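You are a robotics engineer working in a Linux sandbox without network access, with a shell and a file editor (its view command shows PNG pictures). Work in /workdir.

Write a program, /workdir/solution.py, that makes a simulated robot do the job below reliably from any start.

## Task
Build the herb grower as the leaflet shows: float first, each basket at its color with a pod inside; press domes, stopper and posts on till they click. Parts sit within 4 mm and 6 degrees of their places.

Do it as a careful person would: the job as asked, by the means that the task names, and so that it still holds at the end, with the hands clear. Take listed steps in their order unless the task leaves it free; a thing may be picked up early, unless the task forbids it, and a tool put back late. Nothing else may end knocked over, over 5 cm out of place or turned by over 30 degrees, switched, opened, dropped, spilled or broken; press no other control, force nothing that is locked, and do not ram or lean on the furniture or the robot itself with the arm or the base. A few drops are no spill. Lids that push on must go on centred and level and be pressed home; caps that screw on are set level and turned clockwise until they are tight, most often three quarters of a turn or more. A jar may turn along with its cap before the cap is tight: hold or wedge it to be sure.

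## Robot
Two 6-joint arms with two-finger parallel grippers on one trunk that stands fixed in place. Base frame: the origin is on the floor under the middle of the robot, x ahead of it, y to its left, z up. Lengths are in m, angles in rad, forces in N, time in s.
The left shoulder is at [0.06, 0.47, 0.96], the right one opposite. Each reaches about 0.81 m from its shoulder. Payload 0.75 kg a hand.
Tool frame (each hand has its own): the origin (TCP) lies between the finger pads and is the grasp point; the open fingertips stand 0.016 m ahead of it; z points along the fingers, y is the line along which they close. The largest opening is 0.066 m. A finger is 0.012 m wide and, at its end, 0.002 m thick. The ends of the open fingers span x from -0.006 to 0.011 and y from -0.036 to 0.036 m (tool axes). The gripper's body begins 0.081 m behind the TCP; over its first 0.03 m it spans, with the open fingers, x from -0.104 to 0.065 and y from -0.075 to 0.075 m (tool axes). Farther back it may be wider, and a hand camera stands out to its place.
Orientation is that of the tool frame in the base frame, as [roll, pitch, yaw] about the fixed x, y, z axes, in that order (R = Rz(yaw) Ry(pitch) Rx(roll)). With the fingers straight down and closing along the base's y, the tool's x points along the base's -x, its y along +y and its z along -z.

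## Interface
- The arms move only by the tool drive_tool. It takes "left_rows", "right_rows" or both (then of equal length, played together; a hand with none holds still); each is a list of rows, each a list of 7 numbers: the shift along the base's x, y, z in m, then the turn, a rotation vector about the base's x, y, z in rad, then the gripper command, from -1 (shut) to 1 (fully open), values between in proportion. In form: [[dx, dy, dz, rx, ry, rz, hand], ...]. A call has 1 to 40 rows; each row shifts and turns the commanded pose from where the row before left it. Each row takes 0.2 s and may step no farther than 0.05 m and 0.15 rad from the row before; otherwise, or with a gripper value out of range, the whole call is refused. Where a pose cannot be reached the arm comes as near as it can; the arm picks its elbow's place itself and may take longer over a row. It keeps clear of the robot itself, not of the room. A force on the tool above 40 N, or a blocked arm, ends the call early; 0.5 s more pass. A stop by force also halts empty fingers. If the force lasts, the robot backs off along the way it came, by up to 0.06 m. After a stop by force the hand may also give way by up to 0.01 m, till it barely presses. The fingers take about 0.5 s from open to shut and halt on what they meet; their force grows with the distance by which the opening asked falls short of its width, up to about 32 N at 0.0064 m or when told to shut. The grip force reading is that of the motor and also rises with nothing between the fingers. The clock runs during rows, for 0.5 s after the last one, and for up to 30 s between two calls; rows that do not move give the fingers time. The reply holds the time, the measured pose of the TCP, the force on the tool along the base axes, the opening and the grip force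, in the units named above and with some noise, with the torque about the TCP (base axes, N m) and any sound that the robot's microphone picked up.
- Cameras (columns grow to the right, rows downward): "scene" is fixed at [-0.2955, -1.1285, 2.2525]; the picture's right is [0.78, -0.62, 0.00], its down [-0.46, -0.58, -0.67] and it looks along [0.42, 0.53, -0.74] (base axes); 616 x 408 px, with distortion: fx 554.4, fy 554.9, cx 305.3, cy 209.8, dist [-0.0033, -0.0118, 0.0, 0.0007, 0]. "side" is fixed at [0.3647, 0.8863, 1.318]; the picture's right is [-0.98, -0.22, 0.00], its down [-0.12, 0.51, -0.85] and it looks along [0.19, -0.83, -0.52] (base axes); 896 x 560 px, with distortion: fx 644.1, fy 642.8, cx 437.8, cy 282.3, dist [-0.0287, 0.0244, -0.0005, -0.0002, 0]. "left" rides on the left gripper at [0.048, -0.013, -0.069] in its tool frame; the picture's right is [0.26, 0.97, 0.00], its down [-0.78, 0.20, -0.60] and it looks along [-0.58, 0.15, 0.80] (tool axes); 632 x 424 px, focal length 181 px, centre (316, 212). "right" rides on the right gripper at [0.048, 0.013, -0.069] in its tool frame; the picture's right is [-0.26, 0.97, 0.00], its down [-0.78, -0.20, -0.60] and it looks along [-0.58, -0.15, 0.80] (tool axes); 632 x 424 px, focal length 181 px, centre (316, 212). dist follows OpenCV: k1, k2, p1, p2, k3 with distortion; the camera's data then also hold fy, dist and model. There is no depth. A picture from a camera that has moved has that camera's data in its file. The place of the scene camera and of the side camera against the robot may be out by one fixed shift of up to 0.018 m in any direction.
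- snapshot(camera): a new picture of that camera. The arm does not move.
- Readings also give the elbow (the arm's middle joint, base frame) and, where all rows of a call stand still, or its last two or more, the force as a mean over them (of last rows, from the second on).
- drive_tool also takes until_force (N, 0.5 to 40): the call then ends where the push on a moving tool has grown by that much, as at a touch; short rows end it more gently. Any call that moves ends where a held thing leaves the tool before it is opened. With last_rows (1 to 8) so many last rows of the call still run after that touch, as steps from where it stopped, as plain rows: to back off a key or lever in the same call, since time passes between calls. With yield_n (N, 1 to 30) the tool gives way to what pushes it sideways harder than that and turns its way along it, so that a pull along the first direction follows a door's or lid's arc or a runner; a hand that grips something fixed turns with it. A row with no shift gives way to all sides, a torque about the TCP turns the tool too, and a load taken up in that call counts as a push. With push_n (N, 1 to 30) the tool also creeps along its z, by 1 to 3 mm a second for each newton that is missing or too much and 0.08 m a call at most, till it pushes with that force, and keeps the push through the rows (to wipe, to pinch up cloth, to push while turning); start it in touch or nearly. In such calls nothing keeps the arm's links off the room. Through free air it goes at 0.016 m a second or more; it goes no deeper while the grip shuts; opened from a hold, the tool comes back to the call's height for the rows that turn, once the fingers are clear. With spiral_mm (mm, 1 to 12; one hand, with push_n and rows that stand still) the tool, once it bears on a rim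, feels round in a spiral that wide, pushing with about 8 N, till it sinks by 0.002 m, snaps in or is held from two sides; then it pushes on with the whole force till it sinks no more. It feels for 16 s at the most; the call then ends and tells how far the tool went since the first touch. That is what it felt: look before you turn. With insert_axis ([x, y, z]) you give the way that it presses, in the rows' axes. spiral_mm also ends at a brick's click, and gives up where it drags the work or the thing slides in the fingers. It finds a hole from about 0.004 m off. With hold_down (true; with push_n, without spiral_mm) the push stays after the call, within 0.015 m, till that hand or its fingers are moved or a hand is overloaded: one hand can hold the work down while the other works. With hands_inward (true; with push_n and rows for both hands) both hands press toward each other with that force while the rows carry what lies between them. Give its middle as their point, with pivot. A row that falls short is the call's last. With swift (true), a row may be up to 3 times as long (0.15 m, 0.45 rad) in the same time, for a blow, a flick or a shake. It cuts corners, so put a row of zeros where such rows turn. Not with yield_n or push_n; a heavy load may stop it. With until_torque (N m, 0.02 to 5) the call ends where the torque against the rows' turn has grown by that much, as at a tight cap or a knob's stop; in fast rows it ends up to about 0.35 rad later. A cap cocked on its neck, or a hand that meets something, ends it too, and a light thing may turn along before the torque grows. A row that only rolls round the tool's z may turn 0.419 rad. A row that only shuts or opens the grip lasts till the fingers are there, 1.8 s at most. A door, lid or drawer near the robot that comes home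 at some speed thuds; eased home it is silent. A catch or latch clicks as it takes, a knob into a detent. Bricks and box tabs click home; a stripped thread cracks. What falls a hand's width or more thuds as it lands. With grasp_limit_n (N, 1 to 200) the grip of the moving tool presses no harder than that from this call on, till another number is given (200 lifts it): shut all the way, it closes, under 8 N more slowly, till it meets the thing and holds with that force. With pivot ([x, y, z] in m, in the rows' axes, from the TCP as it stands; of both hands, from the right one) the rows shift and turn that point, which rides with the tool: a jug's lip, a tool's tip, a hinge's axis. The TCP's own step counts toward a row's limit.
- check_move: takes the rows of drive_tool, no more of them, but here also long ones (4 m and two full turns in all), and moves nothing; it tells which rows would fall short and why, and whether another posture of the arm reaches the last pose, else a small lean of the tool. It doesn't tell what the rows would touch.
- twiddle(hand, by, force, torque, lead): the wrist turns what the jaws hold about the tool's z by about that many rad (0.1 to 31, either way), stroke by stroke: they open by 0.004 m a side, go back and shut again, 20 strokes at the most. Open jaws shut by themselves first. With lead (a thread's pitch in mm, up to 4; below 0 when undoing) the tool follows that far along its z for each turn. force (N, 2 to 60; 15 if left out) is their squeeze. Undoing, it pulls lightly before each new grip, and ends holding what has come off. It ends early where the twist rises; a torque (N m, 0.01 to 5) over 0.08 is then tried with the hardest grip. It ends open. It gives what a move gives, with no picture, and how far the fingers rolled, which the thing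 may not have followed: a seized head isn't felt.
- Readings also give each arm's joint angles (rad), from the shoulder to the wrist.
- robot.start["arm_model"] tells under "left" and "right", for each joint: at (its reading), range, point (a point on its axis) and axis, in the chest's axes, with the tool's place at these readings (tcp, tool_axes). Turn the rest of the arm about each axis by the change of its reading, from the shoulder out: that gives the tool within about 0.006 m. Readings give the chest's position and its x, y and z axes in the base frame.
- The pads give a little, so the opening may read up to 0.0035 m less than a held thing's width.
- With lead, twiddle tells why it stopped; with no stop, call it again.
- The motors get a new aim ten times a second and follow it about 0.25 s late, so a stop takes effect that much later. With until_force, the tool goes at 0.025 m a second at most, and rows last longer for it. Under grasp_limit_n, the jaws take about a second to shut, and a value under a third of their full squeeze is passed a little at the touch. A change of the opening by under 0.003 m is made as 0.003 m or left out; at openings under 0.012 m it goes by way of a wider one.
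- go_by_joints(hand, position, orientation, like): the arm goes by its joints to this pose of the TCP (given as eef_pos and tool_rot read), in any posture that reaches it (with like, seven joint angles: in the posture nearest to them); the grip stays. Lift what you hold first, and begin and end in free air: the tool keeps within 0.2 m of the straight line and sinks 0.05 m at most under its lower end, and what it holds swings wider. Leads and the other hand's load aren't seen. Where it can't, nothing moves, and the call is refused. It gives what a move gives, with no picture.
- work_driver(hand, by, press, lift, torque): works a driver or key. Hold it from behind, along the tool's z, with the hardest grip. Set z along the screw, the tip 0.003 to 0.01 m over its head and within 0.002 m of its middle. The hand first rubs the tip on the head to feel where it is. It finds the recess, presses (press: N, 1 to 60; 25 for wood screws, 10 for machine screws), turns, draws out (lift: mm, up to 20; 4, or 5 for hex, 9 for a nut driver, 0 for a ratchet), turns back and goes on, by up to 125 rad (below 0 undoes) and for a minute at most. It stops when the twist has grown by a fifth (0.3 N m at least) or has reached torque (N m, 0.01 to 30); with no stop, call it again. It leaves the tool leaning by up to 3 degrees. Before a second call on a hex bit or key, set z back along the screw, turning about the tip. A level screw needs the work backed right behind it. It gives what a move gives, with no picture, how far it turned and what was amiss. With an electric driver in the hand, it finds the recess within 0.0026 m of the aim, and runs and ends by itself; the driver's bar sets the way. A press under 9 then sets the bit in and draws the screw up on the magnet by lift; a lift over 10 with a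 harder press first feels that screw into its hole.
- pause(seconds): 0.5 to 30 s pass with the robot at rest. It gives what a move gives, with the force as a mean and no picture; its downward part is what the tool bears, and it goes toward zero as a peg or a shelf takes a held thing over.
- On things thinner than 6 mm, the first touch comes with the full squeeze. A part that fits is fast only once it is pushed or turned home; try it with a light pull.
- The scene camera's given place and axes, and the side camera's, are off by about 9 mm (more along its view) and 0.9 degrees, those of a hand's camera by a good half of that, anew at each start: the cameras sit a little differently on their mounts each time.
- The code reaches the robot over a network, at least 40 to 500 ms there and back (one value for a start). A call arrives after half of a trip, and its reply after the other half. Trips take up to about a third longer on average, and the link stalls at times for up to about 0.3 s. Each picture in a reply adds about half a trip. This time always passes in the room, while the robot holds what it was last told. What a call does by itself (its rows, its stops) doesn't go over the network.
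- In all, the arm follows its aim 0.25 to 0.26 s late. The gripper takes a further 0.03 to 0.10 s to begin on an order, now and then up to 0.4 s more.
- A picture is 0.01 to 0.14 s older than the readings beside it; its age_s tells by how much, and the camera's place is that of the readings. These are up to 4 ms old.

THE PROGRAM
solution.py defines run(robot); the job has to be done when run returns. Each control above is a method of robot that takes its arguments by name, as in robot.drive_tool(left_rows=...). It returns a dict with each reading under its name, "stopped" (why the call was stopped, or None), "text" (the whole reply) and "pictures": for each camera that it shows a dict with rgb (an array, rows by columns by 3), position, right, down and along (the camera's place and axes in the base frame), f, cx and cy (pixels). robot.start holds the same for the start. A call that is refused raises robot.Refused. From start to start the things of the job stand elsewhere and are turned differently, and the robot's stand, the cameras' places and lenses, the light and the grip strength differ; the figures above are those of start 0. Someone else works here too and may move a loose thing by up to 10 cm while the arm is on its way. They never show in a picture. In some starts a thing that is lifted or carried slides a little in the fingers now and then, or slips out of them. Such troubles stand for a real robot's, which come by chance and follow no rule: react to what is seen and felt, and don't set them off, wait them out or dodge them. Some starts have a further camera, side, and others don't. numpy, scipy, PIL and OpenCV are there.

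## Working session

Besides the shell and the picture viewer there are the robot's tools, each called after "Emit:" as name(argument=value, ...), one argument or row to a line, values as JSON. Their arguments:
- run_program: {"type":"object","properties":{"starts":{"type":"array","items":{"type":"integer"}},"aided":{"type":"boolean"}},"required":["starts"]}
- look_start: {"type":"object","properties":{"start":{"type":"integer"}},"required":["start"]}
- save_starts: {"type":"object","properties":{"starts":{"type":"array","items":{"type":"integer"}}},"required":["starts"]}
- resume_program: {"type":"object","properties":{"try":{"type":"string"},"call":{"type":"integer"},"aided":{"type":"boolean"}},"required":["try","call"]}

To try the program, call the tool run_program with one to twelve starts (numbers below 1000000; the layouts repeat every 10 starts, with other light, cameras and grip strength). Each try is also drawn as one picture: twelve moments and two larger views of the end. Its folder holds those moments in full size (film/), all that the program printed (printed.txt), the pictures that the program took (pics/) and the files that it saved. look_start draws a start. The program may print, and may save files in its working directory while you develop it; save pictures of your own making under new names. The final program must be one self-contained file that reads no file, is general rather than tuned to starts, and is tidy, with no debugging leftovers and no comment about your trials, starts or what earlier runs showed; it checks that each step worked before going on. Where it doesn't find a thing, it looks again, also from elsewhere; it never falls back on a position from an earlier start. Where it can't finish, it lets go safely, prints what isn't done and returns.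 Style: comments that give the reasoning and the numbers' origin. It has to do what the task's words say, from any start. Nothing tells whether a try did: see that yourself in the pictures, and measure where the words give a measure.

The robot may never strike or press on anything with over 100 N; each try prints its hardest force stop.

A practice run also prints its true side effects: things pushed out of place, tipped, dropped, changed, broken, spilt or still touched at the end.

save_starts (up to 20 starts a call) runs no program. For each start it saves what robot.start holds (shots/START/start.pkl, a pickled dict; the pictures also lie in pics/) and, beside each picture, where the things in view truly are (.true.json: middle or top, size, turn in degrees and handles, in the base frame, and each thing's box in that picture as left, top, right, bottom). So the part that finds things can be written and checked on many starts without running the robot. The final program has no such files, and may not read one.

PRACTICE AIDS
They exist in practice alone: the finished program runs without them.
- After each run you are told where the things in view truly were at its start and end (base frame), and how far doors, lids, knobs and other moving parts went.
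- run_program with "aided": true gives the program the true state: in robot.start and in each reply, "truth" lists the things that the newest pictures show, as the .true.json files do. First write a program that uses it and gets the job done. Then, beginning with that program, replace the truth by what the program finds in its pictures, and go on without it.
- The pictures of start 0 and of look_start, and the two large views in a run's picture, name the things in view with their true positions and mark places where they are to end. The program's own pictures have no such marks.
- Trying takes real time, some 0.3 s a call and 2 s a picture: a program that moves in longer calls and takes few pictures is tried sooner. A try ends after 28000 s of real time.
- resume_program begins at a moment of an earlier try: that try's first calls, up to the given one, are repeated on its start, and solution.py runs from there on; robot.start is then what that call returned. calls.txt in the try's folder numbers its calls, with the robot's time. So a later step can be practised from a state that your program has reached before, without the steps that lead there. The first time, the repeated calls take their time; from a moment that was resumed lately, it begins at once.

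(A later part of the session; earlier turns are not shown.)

Emit:
run_program(
  starts=[300,301,302,303,304,305,306,307,308,309,319,317],
  aided=true,
)

```text
start 300: the program ran to its end; ended at 1995 s after 958 calls; force stops 0; side effects: none; picture: runs/017_start300/film.png
truly, at the start (base frame, m): stoneware trough middle [0.559, 0.074, 0.773], turned 27.0 degrees; level float middle [0.561, -0.13, 0.79], turned -98.0 degrees; planting deck middle [0.571, 0.437, 0.761], turned 0.0 degrees; green seed basket middle [0.665, -0.387, 0.769], turned -19.0 degrees; peat pod middle [0.457, -0.257, 0.771], turned -90.0 degrees; purple seed basket middle [0.457, -0.327, 0.781], turned -90.0 degrees; peat pod middle [0.533, -0.257, 0.771], turned -90.0 degrees; yellow seed basket middle [0.769, -0.345, 0.758], turned -129.0 degrees; peat pod middle [0.581, -0.26, 0.771], turned 80.0 degrees; red seed basket middle [0.533, -0.327, 0.781], turned -90.0 degrees; peat pod middle [0.685, -0.257, 0.771], turned -90.0 degrees; lamp bar middle [0.571, 0.33, 0.768], turned 0.0 degrees; humidity dome middle [0.457, -0.19, 0.764], turned -90.0 degrees; humidity dome middle [0.533, -0.19, 0.764], turned -90.0 degrees; humidity dome middle [0.609, -0.19, 0.764], turned -90.0 degrees; humidity dome middle [0.719, -0.176, 0.764], turned 108.0 degrees
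truly, at the end (base frame, m): stoneware trough middle [0.498, 0.131, 0.773], turned 26.0 degrees; level float middle [0.582, 0.195, 0.79], turned 34.0 degrees; planting deck middle [0.498, 0.13, 0.807], turned 26.0 degrees; green seed basket middle [0.405, 0.093, 0.801], turned -163.0 degrees; peat pod middle [0.405, 0.092, 0.8], turned 120.0 degrees; purple seed basket middle [0.451, 0.115, 0.801], turned 131.0 degrees; peat pod middle [0.451, 0.114, 0.8], turned -133.0 degrees; yellow seed basket middle [0.498, 0.138, 0.801], turned 172.0 degrees; peat pod middle [0.498, 0.139, 0.8], turned 69.0 degrees; red seed basket middle [0.546, 0.161, 0.801], turned -19.0 degrees; peat pod middle [0.546, 0.161, 0.8], turned -81.0 degrees; lamp bar middle [0.499, 0.13, 0.938], turned 26.0 degrees; humidity dome middle [0.405, 0.093, 0.834], turned 114.0 degrees; humidity dome middle [0.451, 0.115, 0.834], turned 111.0 degrees; humidity dome middle [0.498, 0.138, 0.834], turned -116.0 degrees; humidity dome middle [0.546, 0.161, 0.834], turned 144.0 degrees

start 301: the program ran to its end; ended at 2581 s after 1009 calls; force stops 0; side effects: none; picture: runs/017_start301/film.png
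truly, at the start (base frame, m): stoneware trough middle [0.497, 0.064, 0.773], turned -37.0 degrees; level float middle [0.62, -0.147, 0.79], turned 109.0 degrees; planting deck middle [0.571, 0.437, 0.761], turned 0.0 degrees; green seed basket middle [0.609, -0.347, 0.781], turned -90.0 degrees; peat pod middle [0.412, -0.271, 0.771], turned -2.0 degrees; purple seed basket middle [0.457, -0.347, 0.781], turned -90.0 degrees; peat pod middle [0.496, -0.291, 0.771], turned -178.0 degrees; yellow seed basket middle [0.685, -0.347, 0.781], turned -90.0 degrees; peat pod middle [0.609, -0.277, 0.771], turned -90.0 degrees; red seed basket middle [0.533, -0.347, 0.781], turned -90.0 degrees; peat pod middle [0.724, -0.28, 0.771], turned 167.0 degrees; lamp bar middle [0.571, 0.33, 0.768], turned 0.0 degrees; humidity dome middle [0.457, -0.21, 0.764], turned -90.0 degrees; humidity dome middle [0.533, -0.21, 0.764], turned -90.0 degrees; humidity dome middle [0.609, -0.21, 0.764], turned -90.0 degrees; humidity dome middle [0.685, -0.21, 0.764], turned -90.0 degrees
truly, at the end (base frame, m): stoneware trough middle [0.474, 0.108, 0.773], turned 5.0 degrees; level float middle [0.575, 0.139, 0.79], turned 172.0 degrees; planting deck middle [0.475, 0.108, 0.807], turned 5.0 degrees; green seed basket middle [0.376, 0.106, 0.801], turned 110.0 degrees; peat pod middle [0.377, 0.105, 0.8], turned -170.0 degrees; purple seed basket middle [0.428, 0.11, 0.801], turned 109.0 degrees; peat pod middle [0.428, 0.111, 0.8], turned 5.0 degrees; yellow seed basket middle [0.479, 0.115, 0.801], turned -149.0 degrees; peat pod middle [0.478, 0.115, 0.8], turned -91.0 degrees; red seed basket middle [0.531, 0.12, 0.801], turned 6.0 degrees; peat pod middle [0.53, 0.12, 0.8],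 turned -120.0 degrees; lamp bar middle [0.477, 0.108, 0.938], turned 6.0 degrees; humidity dome middle [0.376, 0.106, 0.834], turned 151.0 degrees; humidity dome middle [0.428, 0.11, 0.834], turned 127.0 degrees; humidity dome middle [0.479, 0.115, 0.834], turned -86.0 degrees; humidity dome middle [0.531, 0.12, 0.834], turned -79.0 degrees

start 302: the program ran to its end; ended at 1806 s after 802 calls; force stops 0; side effects: none; picture: runs/017_start302/film.png
truly, at the start (base frame, m): stoneware trough middle [0.572, 0.001, 0.773], turned -133.0 degrees; level float middle [0.649, -0.194, 0.79], turned 100.0 degrees; planting deck middle [0.623, 0.389, 0.761], turned 1.0 degrees; green seed basket middle [0.659, -0.397, 0.781], turned -90.0 degrees; peat pod middle [0.535, -0.359, 0.772], turned -82.0 degrees; purple seed basket middle [0.418, -0.379, 0.754], turned 96.0 degrees; peat pod middle [0.583, -0.327, 0.771], turned -90.0 degrees; yellow seed basket middle [0.735, -0.397, 0.781], turned -90.0 degrees; peat pod middle [0.627, -0.319, 0.771], turned -7.0 degrees; red seed basket middle [0.583, -0.397, 0.781], turned -90.0 degrees; peat pod middle [0.761, -0.341, 0.771], turned 155.0 degrees; lamp bar middle [0.626, 0.282, 0.768], turned 1.0 degrees; humidity dome middle [0.501, -0.282, 0.764], turned 17.0 degrees; humidity dome middle [0.583, -0.26, 0.764], turned -90.0 degrees; humidity dome middle [0.659, -0.26, 0.764], turned -90.0 degrees; humidity dome middle [0.736, -0.283, 0.764], turned -160.0 degrees
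truly, at the end (base frame, m): stoneware trough middle [0.478, 0.028, 0.773], turned -108.0 degrees; level float middle [0.468, -0.076, 0.79], turned 177.0 degrees; planting deck middle [0.479, 0.028, 0.807], turned -108.0 degrees; green seed basket middle [0.517, 0.12, 0.801], turned -156.0 degrees; peat pod middle [0.516, 0.12, 0.8], turned 52.0 degrees; purple seed basket middle [0.503, 0.072, 0.801], turned 34.0 degrees; peat pod middle [0.503, 0.071, 0.8], turned 32.0 degrees; yellow seed basket middle [0.487, 0.022, 0.801], turned -59.0 degrees; peat pod middle [0.487, 0.023, 0.8], turned 83.0 degrees; red seed basket middle [0.471, -0.027, 0.801], turned -93.0 degrees; peat pod middle [0.472, -0.026, 0.8], turned -127.0 degrees; lamp bar middle [0.481, 0.028, 0.938], turned -108.0 degrees; humidity dome middle [0.517, 0.12, 0.834], turned 148.0 degrees; humidity dome middle [0.503, 0.072, 0.834], turned 20.0 degrees; humidity dome middle [0.487, 0.022, 0.834], turned -6.0 degrees; humidity dome middle [0.471, -0.027, 0.834], turned -98.0 degrees

start 303: the program ran to its end; ended at 534 s after 289 calls; force stops 0; side effects: none; picture: runs/017_start303/film.png
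truly, at the start (base frame, m): stoneware trough middle [0.491, 0.167, 0.773], turned -140.0 degrees; level float middle [0.612, -0.057, 0.79], turned -86.0 degrees; planting deck middle [0.521, 0.537, 0.761], turned 0.0 degrees; green seed basket middle [0.587, -0.251, 0.781], turned -86.0 degrees; peat pod middle [0.385, -0.19, 0.771], turned 175.0 degrees; purple seed basket middle [0.436, -0.261, 0.781], turned -86.0 degrees; peat pod middle [0.452, -0.134, 0.771], turned -7.0 degrees; yellow seed basket middle [0.663, -0.245, 0.781], turned -86.0 degrees; peat pod middle [0.582, -0.181, 0.771], turned -86.0 degrees; red seed basket middle [0.511, -0.256, 0.781], turned -86.0 degrees; peat pod middle [0.658, -0.176, 0.771], turned -86.0 degrees; lamp bar middle [0.521, 0.43, 0.768], turned 0.0 degrees; humidity dome middle [0.38, -0.122, 0.764], turned -41.0 degrees; humidity dome middle [0.502, -0.119, 0.764], turned -86.0 degrees; humidity dome middle [0.559, -0.093, 0.764], turned 167.0 degrees; humidity dome middle [0.653, -0.109, 0.764], turned -86.0 degrees
truly, at the end (base frame, m): stoneware trough middle [0.491, 0.167, 0.773], turned -140.0 degrees; level float middle [0.621, -0.05, 0.79], turned -72.0 degrees; planting deck middle [0.521, 0.537, 0.761], turned 0.0 degrees; green seed basket middle [0.587, -0.251, 0.781], turned -86.0 degrees; peat pod middle [0.386, -0.19, 0.771], turned 175.0 degrees; purple seed basket middle [0.436, -0.261, 0.781], turned -86.0 degrees; peat pod middle [0.452, -0.134, 0.771], turned -7.0 degrees; yellow seed basket middle [0.663, -0.245, 0.781], turned -86.0 degrees; peat pod middle [0.582, -0.181, 0.771], turned -86.0 degrees; red seed basket middle [0.511, -0.256, 0.781], turned -86.0 degrees; peat pod middle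 [0.658, -0.176, 0.771], turned -86.0 degrees; lamp bar middle [0.521, 0.43, 0.768], turned 0.0 degrees; humidity dome middle [0.38, -0.122, 0.764], turned -41.0 degrees; humidity dome middle [0.502, -0.119, 0.764], turned -86.0 degrees; humidity dome middle [0.559, -0.093, 0.764], turned 167.0 degrees; humidity dome middle [0.653, -0.109, 0.764], turned -86.0 degrees
Stopped because no arm can take the float to its place. Not done: float, deck, green basket, purple basket, yellow basket, red basket, pod in the green basket, pod in the purple basket, pod in the yellow basket, pod in the red basket, dome on the green basket, dome on the purple basket, dome on the yellow basket, dome on the red basket, stopper, post, post, lamp bar.

start 304: the program ran to its end; ended at 2326 s after 1044 calls; force stops 0; side effects: none; picture: runs/017_start304/film.png
truly, at the start (base frame, m): stoneware trough middle [0.538, 0.169, 0.773], turned -151.0 degrees; level float middle [0.591, -0.038, 0.79], turned -111.0 degrees; planting deck middle [0.571, 0.537, 0.761], turned 0.0 degrees; green seed basket middle [0.609, -0.247, 0.781], turned -90.0 degrees; peat pod middle [0.422, -0.195, 0.771], turned 45.0 degrees; purple seed basket middle [0.457, -0.247, 0.781], turned -90.0 degrees; peat pod middle [0.533, -0.177, 0.771], turned -90.0 degrees; yellow seed basket middle [0.78, -0.282, 0.757], turned -113.0 degrees; peat pod middle [0.585, -0.188, 0.771], turned -7.0 degrees; red seed basket middle [0.533, -0.247, 0.781], turned -90.0 degrees; peat pod middle [0.685, -0.177, 0.771], turned -90.0 degrees; lamp bar middle [0.571, 0.43, 0.768], turned 0.0 degrees; humidity dome middle [0.4, -0.114, 0.762], turned -161.0 degrees; humidity dome middle [0.553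, -0.092, 0.764], turned 6.0 degrees; humidity dome middle [0.609, -0.11, 0.764], turned -90.0 degrees; humidity dome middle [0.685, -0.11, 0.764], turned -90.0 degrees
truly, at the end (base frame, m): stoneware trough middle [0.537, 0.17, 0.773], turned -150.0 degrees; level float middle [0.46, 0.1, 0.79], turned -81.0 degrees; planting deck middle [0.537, 0.17, 0.807], turned -150.0 degrees; green seed basket middle [0.629, 0.213, 0.801], turned -12.0 degrees; peat pod middle [0.63, 0.213, 0.8], turned -48.0 degrees; purple seed basket middle [0.584, 0.187, 0.801], turned -148.0 degrees; peat pod middle [0.584, 0.188, 0.8], turned -6.0 degrees; yellow seed basket middle [0.539, 0.161, 0.801], turned -130.0 degrees; peat pod middle [0.54, 0.16, 0.8], turned 117.0 degrees; red seed basket middle [0.494, 0.135, 0.801], turned 165.0 degrees; peat pod middle [0.494, 0.134, 0.8], turned 69.0 degrees; lamp bar middle [0.539, 0.169, 0.938], turned -150.0 degrees; humidity dome middle [0.629, 0.213, 0.834], turned -93.0 degrees; humidity dome middle [0.584, 0.187, 0.834], turned 6.0 degrees; humidity dome middle [0.539, 0.161, 0.834], turned -120.0 degrees; humidity dome middle [0.494, 0.135, 0.834], turned -66.0 degrees

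start 305: the program ran to its end; ended at 2176 s after 1000 calls; force stops 1, the hardest at 44 N; side effects: none; picture: runs/017_start305/film.png
truly, at the start (base frame, m): stoneware trough middle [0.591, 0.194, 0.773], turned -157.0 degrees; level float middle [0.65, -0.059, 0.79], turned -90.0 degrees; planting deck middle [0.571, 0.537, 0.761], turned 0.0 degrees; green seed basket middle [0.613, -0.251, 0.781], turned -90.0 degrees; peat pod middle [0.488, -0.181, 0.771], turned 48.0 degrees; purple seed basket middle [0.461, -0.252, 0.781], turned -90.0 degrees; peat pod middle [0.537, -0.182, 0.771], turned -90.0 degrees; yellow seed basket middle [0.689, -0.251, 0.781], turned -90.0 degrees; peat pod middle [0.613, -0.181, 0.771], turned -90.0 degrees; red seed basket middle [0.537, -0.252, 0.781], turned -90.0 degrees; peat pod middle [0.689, -0.181, 0.771], turned -90.0 degrees; lamp bar middle [0.571, 0.43, 0.768], turned 0.0 degrees; humidity dome middle [0.427, -0.083, 0.764], turned -67.0 degrees; humidity dome middle [0.536, -0.115, 0.764], turned -90.0 degrees; humidity dome middle [0.612, -0.114, 0.764], turned -90.0 degrees; humidity dome middle [0.688, -0.114, 0.764], turned -90.0 degrees
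truly, at the end (base frame, m): stoneware trough middle [0.52, 0.225, 0.773], turned -140.0 degrees; level float middle [0.455, 0.142, 0.79], turned -51.0 degrees; planting deck middle [0.52, 0.224, 0.807], turned -141.0 degrees; green seed basket middle [0.602, 0.282, 0.801], turned 40.0 degrees; peat pod middle [0.602, 0.282, 0.8], turned -149.0 degrees; purple seed basket middle [0.562, 0.248, 0.801], turned -33.0 degrees; peat pod middle [0.561, 0.247, 0.8], turned 5.0 degrees; yellow seed basket middle [0.522, 0.215, 0.801], turned -41.0 degrees; peat pod middle [0.521, 0.215, 0.8], turned -42.0 degrees; red seed basket middle [0.483, 0.182, 0.801], turned -36.0 degrees; peat pod middle [0.483, 0.182, 0.8], turned -48.0 degrees; lamp bar middle [0.52, 0.223, 0.938], turned -141.0 degrees; humidity dome middle [0.602, 0.282, 0.834], turned 75.0 degrees; humidity dome middle [0.562, 0.248, 0.834], turned -143.0 degrees; humidity dome middle [0.522, 0.215, 0.834], turned -40.0 degrees; humidity dome middle [0.483, 0.182, 0.834], turned -56.0 degrees

start 306: the program ran to its end; ended at 1992 s after 921 calls; force stops 0; side effects: none; picture: runs/017_start306/film.png
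truly, at the start (base frame, m): stoneware trough middle [0.551, 0.208, 0.773], turned -131.0 degrees; level float middle [0.558, -0.005, 0.79], turned 153.0 degrees; planting deck middle [0.52, 0.589, 0.761], turned 4.0 degrees; green seed basket middle [0.563, -0.203, 0.781], turned -89.0 degrees; peat pod middle [0.383, -0.147, 0.771], turned 168.0 degrees; purple seed basket middle [0.411, -0.205, 0.781], turned -89.0 degrees; peat pod middle [0.486, -0.134, 0.771], turned -89.0 degrees; yellow seed basket middle [0.639, -0.202, 0.781], turned -89.0 degrees; peat pod middle [0.562, -0.133, 0.771], turned -89.0 degrees; red seed basket middle [0.487, -0.204, 0.781], turned -89.0 degrees; peat pod middle [0.638, -0.132, 0.771], turned -89.0 degrees; lamp bar middle [0.527, 0.482, 0.768], turned 4.0 degrees; humidity dome middle [0.38, -0.08, 0.764], turned -129.0 degrees; humidity dome middle [0.485, -0.067, 0.764], turned -89.0 degrees; humidity dome middle [0.561, -0.066, 0.764], turned -89.0 degrees; humidity dome middle [0.653, -0.034, 0.764], turned 32.0 degrees
truly, at the end (base frame, m): stoneware trough middle [0.55, 0.209, 0.773], turned -131.0 degrees; level float middle [0.5, 0.117, 0.79], turned -152.0 degrees; planting deck middle [0.55, 0.208, 0.807], turned -131.0 degrees; green seed basket middle [0.622, 0.279, 0.801], turned -156.0 degrees; peat pod middle [0.622, 0.28, 0.8], turned 40.0 degrees; purple seed basket middle [0.588, 0.239, 0.801], turned -5.0 degrees; peat pod middle [0.588, 0.239, 0.8], turned 122.0 degrees; yellow seed basket middle [0.554, 0.2, 0.801], turned 86.0 degrees; peat pod middle [0.554, 0.2, 0.8], turned -163.0 degrees; red seed basket middle [0.521, 0.161, 0.801], turned -23.0 degrees; peat pod middle [0.522, 0.161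, 0.8], turned -36.0 degrees; lamp bar middle [0.55, 0.208, 0.938], turned -131.0 degrees; humidity dome middle [0.622, 0.279, 0.834], turned 7.0 degrees; humidity dome middle [0.588, 0.239, 0.834], turned -44.0 degrees; humidity dome middle [0.554, 0.2, 0.834], turned -42.0 degrees; humidity dome middle [0.521, 0.161, 0.834], turned 72.0 degrees

start 307: the program ran to its end; ended at 2069 s after 1016 calls; force stops 0; side effects: none; picture: runs/017_start307/film.png
truly, at the start (base frame, m): stoneware trough middle [0.502, 0.202, 0.773], turned -26.0 degrees; level float middle [0.562, 0.067, 0.753], turned 27.0 degrees; planting deck middle [0.522, 0.588, 0.761], turned 1.0 degrees; green seed basket middle [0.559, -0.202, 0.781], turned -90.0 degrees; peat pod middle [0.409, -0.056, 0.771], turned 96.0 degrees; purple seed basket middle [0.407, -0.201, 0.781], turned -90.0 degrees; peat pod middle [0.457, -0.122, 0.771], turned 44.0 degrees; yellow seed basket middle [0.727, -0.263, 0.757], turned -116.0 degrees; peat pod middle [0.511, -0.125, 0.771], turned -130.0 degrees; red seed basket middle [0.483, -0.202, 0.781], turned -90.0 degrees; peat pod middle [0.668, -0.141, 0.771], turned -116.0 degrees; lamp bar middle [0.525, 0.481, 0.768], turned 1.0 degrees; humidity dome middle [0.349, -0.073, 0.762], turned -15.0 degrees; humidity dome middle [0.484, -0.065, 0.764], turned -90.0 degrees; humidity dome middle [0.56, -0.065, 0.764], turned -90.0 degrees; humidity dome middle [0.661, -0.036, 0.764], turned -170.0 degrees
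truly, at the end (base frame, m): stoneware trough middle [0.501, 0.202, 0.773], turned -25.0 degrees; level float middle [0.604, 0.177, 0.79], turned -106.0 degrees; planting deck middle [0.501, 0.202, 0.807], turned -25.0 degrees; green seed basket middle [0.415, 0.251, 0.801], turned 77.0 degrees; peat pod middle [0.461, 0.229, 0.8], turned -102.0 degrees; purple seed basket middle [0.462, 0.229, 0.801], turned 79.0 degrees; peat pod middle [0.414, 0.251, 0.8], turned -157.0 degrees; yellow seed basket middle [0.508, 0.207, 0.801], turned 142.0 degrees; peat pod middle [0.509, 0.207, 0.8], turned 30.0 degrees; red seed basket middle [0.555, 0.184, 0.801], turned -165.0 degrees; peat pod middle [0.556, 0.185, 0.8], turned 151.0 degrees; lamp bar middle [0.501, 0.201, 0.938], turned -25.0 degrees; humidity dome middle [0.415, 0.251, 0.834], turned -86.0 degrees; humidity dome middle [0.462, 0.229, 0.834], turned 64.0 degrees; humidity dome middle [0.508, 0.207, 0.834], turned 60.0 degrees; humidity dome middle [0.555, 0.184, 0.834], turned 129.0 degrees

start 308: the program ran to its end; ended at 2085 s after 850 calls; force stops 0; side effects: none; picture: runs/017_start308/film.png
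truly, at the start (base frame, m): stoneware trough middle [0.55, 0.199, 0.773], turned -175.0 degrees; level float middle [0.564, 0.014, 0.79], turned -10.0 degrees; planting deck middle [0.521, 0.587, 0.761], turned 0.0 degrees; green seed basket middle [0.559, -0.197, 0.781], turned -90.0 degrees; peat pod middle [0.407, -0.127, 0.771], turned -90.0 degrees; purple seed basket middle [0.407, -0.197, 0.781], turned -90.0 degrees; peat pod middle [0.516, -0.128, 0.771], turned -79.0 degrees; yellow seed basket middle [0.686, -0.279, 0.758], turned 5.0 degrees; peat pod middle [0.559, -0.127, 0.771], turned -90.0 degrees; red seed basket middle [0.483, -0.197, 0.781], turned -90.0 degrees; peat pod middle [0.626, -0.154, 0.771], turned 151.0 degrees; lamp bar middle [0.521, 0.48, 0.768], turned 0.0 degrees; humidity dome middle [0.393, -0.064, 0.764], turned 32.0 degrees; humidity dome middle [0.483, -0.06, 0.764], turned -90.0 degrees; humidity dome middle [0.559, -0.06, 0.764], turned -90.0 degrees; humidity dome middle [0.634, -0.08, 0.764], turned 19.0 degrees
truly, at the end (base frame, m): stoneware trough middle [0.549, 0.2, 0.773], turned -175.0 degrees; level float middle [0.449, 0.169, 0.79], turned 27.0 degrees; planting deck middle [0.549, 0.2, 0.807], turned -175.0 degrees; green seed basket middle [0.65, 0.2, 0.801], turned -119.0 degrees; peat pod middle [0.651, 0.2, 0.8], turned -68.0 degrees; purple seed basket middle [0.598, 0.197, 0.801], turned 20.0 degrees; peat pod middle [0.598, 0.197, 0.8], turned 165.0 degrees; yellow seed basket middle [0.546, 0.191, 0.801], turned -10.0 degrees; peat pod middle [0.546, 0.19, 0.8], turned -75.0 degrees; red seed basket middle [0.495, 0.186, 0.801], turned -73.0 degrees; peat pod middle [0.495, 0.186, 0.8],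 turned 165.0 degrees; lamp bar middle [0.55, 0.2, 0.938], turned -175.0 degrees; humidity dome middle [0.65, 0.2, 0.834], turned 61.0 degrees; humidity dome middle [0.598, 0.197, 0.834], turned -55.0 degrees; humidity dome middle [0.546, 0.191, 0.834], turned -59.0 degrees; humidity dome middle [0.495, 0.186, 0.834], turned 15.0 degrees

start 309: the program ran to its end; ended at 2047 s after 997 calls; force stops 1, the hardest at 40 N; side effects: none; picture: runs/017_start309/film.png
truly, at the start (base frame, m): stoneware trough middle [0.489, 0.088, 0.773], turned 44.0 degrees; level float middle [0.581, -0.145, 0.79], turned -80.0 degrees; planting deck middle [0.571, 0.437, 0.761], turned 0.0 degrees; green seed basket middle [0.602, -0.355, 0.781], turned -91.0 degrees; peat pod middle [0.451, -0.282, 0.771], turned -91.0 degrees; purple seed basket middle [0.45, -0.352, 0.781], turned -91.0 degrees; peat pod middle [0.527, -0.283, 0.771], turned -91.0 degrees; yellow seed basket middle [0.756, -0.324, 0.758], turned 139.0 degrees; peat pod middle [0.603, -0.285, 0.771], turned -91.0 degrees; red seed basket middle [0.526, -0.353, 0.781], turned -91.0 degrees; peat pod middle [0.714, -0.306, 0.771], turned 128.0 degrees; lamp bar middle [0.571, 0.33, 0.768], turned 0.0 degrees; humidity dome middle [0.467, -0.226, 0.764], turned 161.0 degrees; humidity dome middle [0.529, -0.216, 0.764], turned -91.0 degrees; humidity dome middle [0.605, -0.218, 0.764], turned -91.0 degrees; humidity dome middle [0.681, -0.219, 0.764], turned -91.0 degrees
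truly, at the end (base frame, m): stoneware trough middle [0.48, 0.107, 0.773], turned 30.0 degrees; level float middle [0.558, 0.179, 0.79], turned -60.0 degrees; planting deck middle [0.481, 0.108, 0.807], turned 31.0 degrees; green seed basket middle [0.391, 0.064, 0.801], turned -9.0 degrees; peat pod middle [0.391, 0.064, 0.8], turned -14.0 degrees; purple seed basket middle [0.436, 0.089, 0.801], turned 134.0 degrees; peat pod middle [0.435, 0.09, 0.8], turned 133.0 degrees; yellow seed basket middle [0.481, 0.116, 0.801], turned 97.0 degrees; peat pod middle [0.481, 0.116, 0.8], turned 123.0 degrees; red seed basket middle [0.524, 0.143, 0.801], turned 179.0 degrees; peat pod middle [0.525, 0.143, 0.8], turned 166.0 degrees; lamp bar middle [0.481, 0.107, 0.938], turned 30.0 degrees; humidity dome middle [0.391, 0.064, 0.834], turned -128.0 degrees; humidity dome middle [0.436, 0.089, 0.834], turned -164.0 degrees; humidity dome middle [0.481, 0.116, 0.834], turned -86.0 degrees; humidity dome middle [0.524, 0.143, 0.834], turned -23.0 degrees
solution.py:1933: RuntimeWarning: invalid value encountered in arccos
  say('down', gap(arm.tool, target) * 1000, 'tilt', np.degrees(np.arccos(-target[2, 2])))  #dev

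start 319: the program ran to its end; ended at 2369 s after 977 calls; force stops 0; side effects: none; picture: runs/017_start319/film.png
truly, at the start (base frame, m): stoneware trough middle [0.489, 0.088, 0.773], turned 44.0 degrees; level float middle [0.581, -0.145, 0.79], turned -80.0 degrees; planting deck middle [0.571, 0.437, 0.761], turned 0.0 degrees; green seed basket middle [0.602, -0.355, 0.781], turned -91.0 degrees; peat pod middle [0.451, -0.282, 0.771], turned -91.0 degrees; purple seed basket middle [0.45, -0.352, 0.781], turned -91.0 degrees; peat pod middle [0.527, -0.283, 0.771], turned -91.0 degrees; yellow seed basket middle [0.756, -0.324, 0.758], turned 139.0 degrees; peat pod middle [0.603, -0.285, 0.771], turned -91.0 degrees; red seed basket middle [0.526, -0.353, 0.781], turned -91.0 degrees; peat pod middle [0.714, -0.306, 0.771], turned 128.0 degrees; lamp bar middle [0.571, 0.33, 0.768], turned 0.0 degrees; humidity dome middle [0.467, -0.226, 0.764], turned 161.0 degrees; humidity dome middle [0.529, -0.216, 0.764], turned -91.0 degrees; humidity dome middle [0.605, -0.218, 0.764], turned -91.0 degrees; humidity dome middle [0.681, -0.219, 0.764], turned -91.0 degrees
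truly, at the end (base frame, m): stoneware trough middle [0.479, 0.105, 0.773], turned 31.0 degrees; level float middle [0.556, 0.177, 0.79], turned -34.0 degrees; planting deck middle [0.48, 0.105, 0.807], turned 30.0 degrees; green seed basket middle [0.39, 0.062, 0.801], turned -6.0 degrees; peat pod middle [0.391, 0.061, 0.8], turned -6.0 degrees; purple seed basket middle [0.434, 0.087, 0.801], turned -100.0 degrees; peat pod middle [0.434, 0.087, 0.8], turned 129.0 degrees; yellow seed basket middle [0.48, 0.113, 0.801], turned 47.0 degrees; peat pod middle [0.481, 0.113, 0.8], turned -41.0 degrees; red seed basket middle [0.524, 0.139, 0.801], turned -84.0 degrees; peat pod middle [0.523, 0.139, 0.8], turned -155.0 degrees; lamp bar middle [0.479, 0.104, 0.938], turned 31.0 degrees; humidity dome middle [0.39, 0.062, 0.834], turned -122.0 degrees; humidity dome middle [0.434, 0.087, 0.834], turned 144.0 degrees; humidity dome middle [0.48, 0.113, 0.834], turned 114.0 degrees; humidity dome middle [0.524, 0.139, 0.834], turned -17.0 degrees
solution.py:1933: RuntimeWarning: invalid value encountered in arccos
  say('down', gap(arm.tool, target) * 1000, 'tilt', np.degrees(np.arccos(-target[2, 2])))  #dev

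start 317: the program ran to its end; ended at 2541 s after 1135 calls; force stops 0; side effects: none; picture: runs/017_start317/film.png
truly, at the start (base frame, m): stoneware trough middle [0.502, 0.202, 0.773], turned -26.0 degrees; level float middle [0.562, 0.067, 0.753], turned 27.0 degrees; planting deck middle [0.522, 0.588, 0.761], turned 1.0 degrees; green seed basket middle [0.559, -0.202, 0.781], turned -90.0 degrees; peat pod middle [0.409, -0.056, 0.771], turned 96.0 degrees; purple seed basket middle [0.407, -0.201, 0.781], turned -90.0 degrees; peat pod middle [0.457, -0.122, 0.771], turned 44.0 degrees; yellow seed basket middle [0.727, -0.263, 0.757], turned -116.0 degrees; peat pod middle [0.511, -0.125, 0.771], turned -130.0 degrees; red seed basket middle [0.483, -0.202, 0.781], turned -90.0 degrees; peat pod middle [0.668, -0.141, 0.771], turned -116.0 degrees; lamp bar middle [0.525, 0.481, 0.768], turned 1.0 degrees; humidity dome middle [0.349, -0.073, 0.762], turned -15.0 degrees; humidity dome middle [0.484, -0.065, 0.764], turned -90.0 degrees; humidity dome middle [0.56, -0.065, 0.764], turned -90.0 degrees; humidity dome middle [0.661, -0.036, 0.764], turned -170.0 degrees
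truly, at the end (base frame, m): stoneware trough middle [0.501, 0.202, 0.773], turned -26.0 degrees; level float middle [0.605, 0.177, 0.79], turned -70.0 degrees; planting deck middle [0.501, 0.201, 0.807], turned -25.0 degrees; green seed basket middle [0.415, 0.251, 0.801], turned 82.0 degrees; peat pod middle [0.462, 0.229, 0.8], turned -101.0 degrees; purple seed basket middle [0.462, 0.229, 0.801], turned 78.0 degrees; peat pod middle [0.414, 0.25, 0.8], turned -159.0 degrees; yellow seed basket middle [0.508, 0.207, 0.801], turned 88.0 degrees; peat pod middle [0.508, 0.208, 0.8], turned 26.0 degrees; red seed basket middle [0.556, 0.184, 0.801], turned -170.0 degrees; peat pod middle [0.555, 0.184, 0.8], turned 148.0 degrees; lamp bar middle [0.502, 0.201, 0.938], turned -26.0 degrees; humidity dome middle [0.415, 0.251, 0.834], turned -1.0 degrees; humidity dome middle [0.462, 0.229, 0.834], turned 59.0 degrees; humidity dome middle [0.508, 0.207, 0.834], turned 64.0 degrees; humidity dome middle [0.556, 0.184, 0.834], turned 115.0 degrees
```

```bash
cd /workdir; for d in runs/017_*; do echo "$d snaps $(grep -c 'heard: snap' $d/out.txt) thud $(grep -c 'thud' $d/out.txt)"; grep -h "TROUBLE\|lamp off\|sits in its" $d/out.txt | cut -c1-110 | head -20; done
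```

```text
runs/017_start300 snaps 7 thud 0
1991 lamp off [-0.8 -0.3 -0. ]
runs/017_start301 snaps 7 thud 0
2575 lamp off [-0.6  0.4 -0. ]
runs/017_start302 snaps 7 thud 0
1764 lamp off [ 0.7  2.9 -0. ]
1801 lamp off [-0.5 -1.3 -0. ]
runs/017_start303 snaps 0 thud 0
193 TROUBLE no arm can take the float to its place
234 TROUBLE no arm can take the float to its place
272 TROUBLE no arm can take the float to its place
312 TROUBLE no arm can take the float to its place
346 TROUBLE no arm can take the float to its place
381 TROUBLE no arm can take the float to its place
418 TROUBLE no arm can take the float to its place
454 TROUBLE no arm can take the float to its place
490 TROUBLE no arm can take the float to its place
529 TROUBLE no arm can take the float to its place
runs/017_start304 snaps 7 thud 0
1692 TROUBLE the dome does not go in
2322 lamp off [-0.4  1.  -0. ]
runs/017_start305 snaps 7 thud 0
1689 TROUBLE the dome is not where it was
2122 lamp off [ 2.2  1.1 -0. ]
2148 lamp off [ 2.4  1.2 -0. ]
2172 lamp off [-0.3  1.1 -0. ]
runs/017_start306 snaps 7 thud 0
1261 TROUBLE the dome is not where it was
1689 TROUBLE the stopper is not where it was
1988 lamp off [ 0.6 -0.9 -0. ]
runs/017_start307 snaps 7 thud 0
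697 TROUBLE the fingers did not close well on the yellow basket
2064 lamp off [-0.9  0.5 -0. ]
runs/017_start308 snaps 7 thud 0
2080 lamp off [-0.9 -0.1 -0. ]
runs/017_start309 snaps 7 thud 0
325 TROUBLE the deck does not go in
1343 TROUBLE the fingers did not close well on the dome
1368 TROUBLE the fingers did not close well on the dome
1649 TROUBLE the fingers did not close well on the dome
2043 lamp off [-0.1 -0.4 -0. ]
runs/017_start317 snaps 7 thud 0
243 TROUBLE the fingers did not close well on the float
297 TROUBLE the fingers did not close well on the float
351 TROUBLE the fingers did not close well on the float
405 TROUBLE the fingers did not close well on the float
1050 TROUBLE the fingers did not close well on the yellow basket
2008 TROUBLE the dome is not where it was
2136 TROUBLE the dome is not where it was
2535 lamp off [-1.3  0.1 -0. ]
runs/017_start319 snaps 7 thud 0
1111 TROUBLE the fingers did not close well on the pod
1933 TROUBLE the trough is not where it was
2022 TROUBLE the stopper is not where it was
2364 lamp off [ 0.5  1.  -0. ]
```

```bash
cd /workdir && grep -n "" runs/017_start303/out.txt | sed -n 1,140p | cut -c1-170
```

```text
1:91 calibrated [[ -0.1   4.2   5.   13.1 -26.4  40.9  -3.1   2.9   5.4   1.4  -8.   -7.3  -0.1   0.1   0.3]
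2: [-16.9   3.4   1.6  28.6   8.4  24.9  -1.5  -3.   -3.    3.9  -5.    5.9   0.1  -0.1  -0.3]] 0.15 outline 0.25 [901 451]
3:91 locate leaflet 0.86 0.36 lean 58.92 [858.7 139.1 868.7] 
4:91 locate trough 0.6 0.39 lean 1.63 [832.7 149.6 770.7] 
5:91 locate deck 0.93 0.48 lean 0.32 [523.6 534.4 760.3] 
6:91 locate lamp bar 0.86 0.23 lean 0.47 [522.2 427.3 762.4] 
7:91 locate green basket 0.82 0.7 lean 0.53 [ 586.4 -252.9  776.8] 
8:91 locate purple basket 0.83 0.71 lean 0.52 [ 434.3 -263.5  777.8] 
9:91 locate yellow basket 0.7 0.63 lean 1.45 [ 663.4 -247.   776.6] 
10:91 locate red basket 0.85 0.79 lean 0.86 [ 510.1 -257.8  778. ] 
11:91 locate float 0.95 0.61 lean 0.44 [611.1 -59.6 786.5] 
12:91 locate stopper 0.87 0.85 lean 1.83 [400.2 -65.8 757.3] 
13:91 locate pod 0.83 0.47 lean 0.96 [ 384.7 -192.1  770. ] 
14:91 locate pod 0.89 0.42 lean 0.21 [ 451.1 -136.5  769.6] 
15:91 locate pod 0.82 0.45 lean 2.88 [ 657.  -178.7  767.7] 
16:91 locate pod 0.84 0.42 lean 1.25 [ 581.7 -182.8  766.9] 
17:91 locate small tray 0.86 0.82 lean 0.32 [ 541.8 -164.2  764.3] 
18:91 locate dome 0.6 0.83 lean 4.6 [558.6 -95.7 762.4] 
19:91 locate dome 0.54 0.86 lean 5.93 [ 653.5 -113.3  761.9] 
20:91 locate dome 0.65 0.67 lean 4.37 [ 380.1 -124.1  761.9] 
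21:91 locate dome 0.57 0.72 lean 3.86 [ 501.  -120.5  762.9] 
22:91 locate large tray 0.76 0.77 lean 0.3 [523.2 471.9 748.2] 
23:91 locate post 0.81 0.3 lean 0.33 [573.1 367.1 831.9] 
24:91 locate post 0.8 0.3 lean 0.47 [473.1 367.4 830.6] 
25:91 recalibrated [[  1.2   1.1   6.7  12.9 -27.6  40.3  -2.8   2.8   5.1   0.9  -8.7  -8.3  -0.3   1.1  -0.6]
26: [-13.8  -0.4   5.7  26.8   8.1  28.9  -1.4  -2.8  -3.2   5.3  -6.9   6.7   0.6  -1.1   0.2]]
27:91 labels {'green': array([92.,  0.,  0.,  0.]), 'purple': array([ 0., 94.,  0.,  0.]), 'yellow': array([ 0.,  0., 95.,  0.]), 'red': array([ 0.,  0.,  0., 93.])}
28:91   [19] stock
29:91 ===== float
30:133 locate trough 0.6 0.45 lean 0.54 [836.6  96.  770. ] [  3.9 -53.    0.1]
31:133   [21] inspect
32:133   [21] inspect
33:133 pull? worst inf inf [-0. -0.  0.  0.  0.  0.]
34:141 locate float 0.95 0.69 lean 0.54 [610.6 -59.7 787.9] [-0.3 -0.1  0.9]
35:141   [23] inspect
36:141   [23] inspect
37:141 confirm dome 0.59 1 [-0.5 -0.9  0.6] [ 0.   0.  -0.1]
38:141 confirm dome 0.42 1 [ 3.1 -0.3 -1. ] [0. 0. 0.]
39:141 improvise float [55. -1.  1.  9. 34. 30.  0. 54.] 22.5
40:141 pick float right 10
41:159 locate float 0.94 0.72 lean 0.21 [610.6 -59.9 787.3] [ 0.  -0.3 -0.6]
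42:159   [25] inspect
43:159   [25] inspect
44:159 confirm dome 0.65 1 [ 0.6  0.1 -0.1] [ 0.   0.  -1.1]
45:159 confirm dome 0.64 1 [-2.1  0.4 -0.2] [0.  0.  0.3]
46:159 improvise float [54. -1.  1.  9. 40. 30. -0. 33.] 11.6
47:159 pick float right 10
48:167 confirm float 0.94 0.67 [ 0.1 -0.1  0. ] [ 0.   0.  -0.3]
49:167   [26] hover
50:174 down [-1.  -0.6 -5.   3.3 -0.7  1. ] tilt 29.6
51:177 down [ 0.  -0.  -1.3  1.9 -1.8  2. ] tilt 29.6
52:179 shut float 6.7 0 24.2 [-0.4  0.1 -3.2  1.8 -1.9  1.8]
53:181 in hand float 0 0.91 0.56 first 0.91 0.56 [-0.7 -0.2 -0. ] [ 0.  -1.   1.1] w 6.7
54:181   [27] held
55:181 picked float askew True False 6.7 0.91
56:184 in hand float 0 0.92 0.5 first 0.92 0.5 [-0.7 -0.2 -0.1] [-0.1 -0.9  0.9] w 6.7
57:184   [28] held
58:187 lower 3.0 1.43 [-0.7 -0.9  1.4 -4.9 -0.3  1.1] [-7.9, -7.8, 4.0]
59:188 lower -2.5 -0.16 [ 0.9  1.9 -0.2  4.1 -1.  -0.3] [-17.4, -14.3, 3.1]
60:188 set down [ 0.9  1.9 -0.2  4.1 -1.  -0.3] [610.7 -60.  745.3]
61:193 confirm float 0.93 0.65 [-0.8 -0.7 -0.1] [-0.   0.  -0.3]
62:193   [29] set down
63:193 TROUBLE no arm can take the float to its place
64:199 locate float 0.95 0.71 lean 0.2 [612.2 -58.  787.1] [-0.1  0.1 -0.1]
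65:199   [31] inspect
66:199   [31] inspect
67:199 confirm dome 0.63 1 [0.2 0.3 0. ] [0.  0.  0.1]
68:199 confirm dome 0.65 1 [-0.2 -0.1  0.2] [0.  0.  0.4]
69:199 improvise float [55. -1. -1.  9. 38. 30. -0. 60.] 25.0
70:199 pick float right 10
71:206 confirm float 0.93 0.67 [ 0.3  0.2 -0. ] [ 0.   0.  -0.2]
72:206   [32] hover
73:211 down [  2.5   2.1   2.9  11.5 -12.2  -0.1] tilt 30.25
74:213 down [-0.6 -1.2 -4.  -3.9  3.8  0.8] tilt 30.25
75:216 down [ 0.7  0.   1.3  0.5 -0.4 -0.8] tilt 30.25
76:220 shut float 6.7 0 22.5 [ 0.7  0.1  0.2  1.3  0.2 -1. ]
77:222 in hand float 0 0.91 0.59 first 0.91 0.59 [ 0.7 -0.2  0.6] [ 0.7 -0.7  0.6] w 6.7
78:222   [33] held
79:222 picked float askew False False 6.7 0.91
80:224 in hand float 0 0.9 0.59 first 0.9 0.59 [ 0.7 -0.2  0.5] [ 0.5 -0.7  0.4] w 6.7
81:224   [34] held
82:227 lower 3.0 -0.3 [-1.5 -2.2 -0.3 -8.1  9.5  0. ] [-17.9, -12.9, 3.6]
83:228 lower -2.5 -0.63 [ 1.2 -0.  -0.6 -1.5  0.7 -0.1] [-16.5, -14.1, 2.9]
84:229 lower -6.0 -0.66 [  2.5   1.1  -0.7   7.3 -14.    3.4] [-4.8, -2.8, 6.4]
85:229 set down [  2.5   1.1  -0.7   7.3 -14.    3.4] [612.5 -57.8 745. ]
86:234 confirm float 0.92 0.6 [-2.2 -1.4 -0.2] [ 0.  -0.  -0.5]
87:234   [35] set down
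88:234 TROUBLE no arm can take the float to its place
89:240 locate float 0.95 0.75 lean 0.24 [614.7 -57.  786.9] [-0.2 -0.3  0.1]
90:240   [37] inspect
91:240   [37] inspect
92:240 confirm dome 0.63 1 [-0.1 -0.1 -0.1] [ 0.   0.  -0.2]
93:240 confirm dome 0.62 1 [-0.4 -0.   0.2] [0.  0.  0.1]
94:240 improvise float [61. -1.  1.  9. 37. 31.  0. 21.] 6.1
95:240 pick float right 10
96:248 confirm float 0.91 0.62 [-0.1  0.  -0.1] [ 0.   0.  -0.1]
97:248   [38] hover
98:252 down [ 1.   2.3  3.   6.8 -3.5  4.1] tilt 30.71
99:255 down [-0.1 -0.5 -0.4 -0.4 -0.1 -2.5] tilt 30.71
100:257 shut float 6.7 0 22.3 [ 1.4  0.5  0.9  3.2 -4.9 -2.5]
101:259 in hand float 0 0.9 0.56 first 0.9 0.56 [ 1.1 -0.2  0.5] [ 0.4 -0.4  1.1] w 6.7
102:259   [39] held
103:259 picked float askew False False 6.7 0.9
104:261 in hand float 0 0.91 0.56 first 0.91 0.56 [ 1.1 -0.2  0.6] [ 0.4 -0.3  0.9] w 6.7
105:261   [40] held
106:264 lower 3.0 2.92 [ 0.1 -0.3  2.9 -4.8 -1.6 -0.2] [1.1, 0.9, 4.1]
107:266 lower -2.5 -1.08 [ 0.3 -0.4 -1.1 -4.8 -1.6 -0.1] [-8.3, -8.3, 6.2]
108:267 lower -6.0 -1.0 [ 1.3  0.2 -1.  -0.8 -8.6 -0. ] [-6.2, -4.7, 8.3]
109:267 set down [ 1.3  0.2 -1.  -0.8 -8.6 -0. ] [614.6 -56.9 744.8]
110:272 confirm float 0.93 0.62 [-2.4 -1.5 -0.3] [-0.  0. -0.]
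111:272   [41] set down
112:272 TROUBLE no arm can take the float to its place
113:277 locate float 0.95 0.75 lean 0.09 [614.9 -57.4 787.1] [-0.4 -0.1  0.6]
114:277   [43] inspect
115:277   [43] inspect
116:277 confirm dome 0.62 1 [ 0.4  0.1 -0. ] [ 0.   0.  -0.1]
117:277 confirm dome 0.61 1 [-0.2  0.3  0.3] [0.  0.  0.3]
118:277 improvise float [63. -1. -0.  9. 37. 31.  0. 42.] 17.0
119:277 pick float right 10
120:285 confirm float 0.94 0.67 [ 0.1 -0.1  0. ] [ 0.   0.  -0.5]
121:285   [44] hover
122:292 down [ 0.5 -0.1  1.9  4.1 -6.9 -3.4] tilt 30.89
123:294 down [ 0.2 -0.2 -0.7  2.9 -5.3 -3.3] tilt 30.89
124:297 shut float 6.7 0 20.2 [-0.  -0.3 -1.2  2.9 -5.3 -3.4]
125:299 in hand float 0 0.91 0.59 first 0.91 0.59 [ 0.5 -0.1  0.2] [ 0.2 -1.   0.4] w 6.7
126:299   [45] held
127:299 picked float askew False False 6.7 0.91
128:301 in hand float 0 0.92 0.59 first 0.92 0.59 [ 0.4 -0.2  0.4] [ 0.4 -0.9  0.8] w 6.7
129:301   [46] held
130:305 lower 3.0 -0.3 [ 0.2 -1.  -0.3 -5.1  1.  -1.3] [7.3, 4.0, 4.2]
131:306 lower -2.5 -0.5 [ 1.5 -0.5 -0.5 -0.1 -6.5  2.8] [-13.9, -11.2, 4.2]
132:307 lower -6.0 -0.42 [  3.1   0.4  -0.4   8.2 -12.7   0.3] [1.8, 0.2, 7.9]
133:307 set down [  3.1   0.4  -0.4   8.2 -12.7   0.3] [615.  -57.5 745.1]
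134:312 confirm float 0.94 0.56 [-2.5 -2.1 -0.2] [-0.  -0.  -0.3]
135:312   [47] set down
136:312 TROUBLE no arm can take the float to its place
137:318 locate float 0.95 0.7 lean 0.1 [617.5 -58.1 786.6] [-0.1 -0.2 -0.3]
138:318   [49] inspect
139:318   [49] inspect
140:318 confirm dome 0.62 1 [ 0.   0.  -0.2] [0.  0.  0.6]
```

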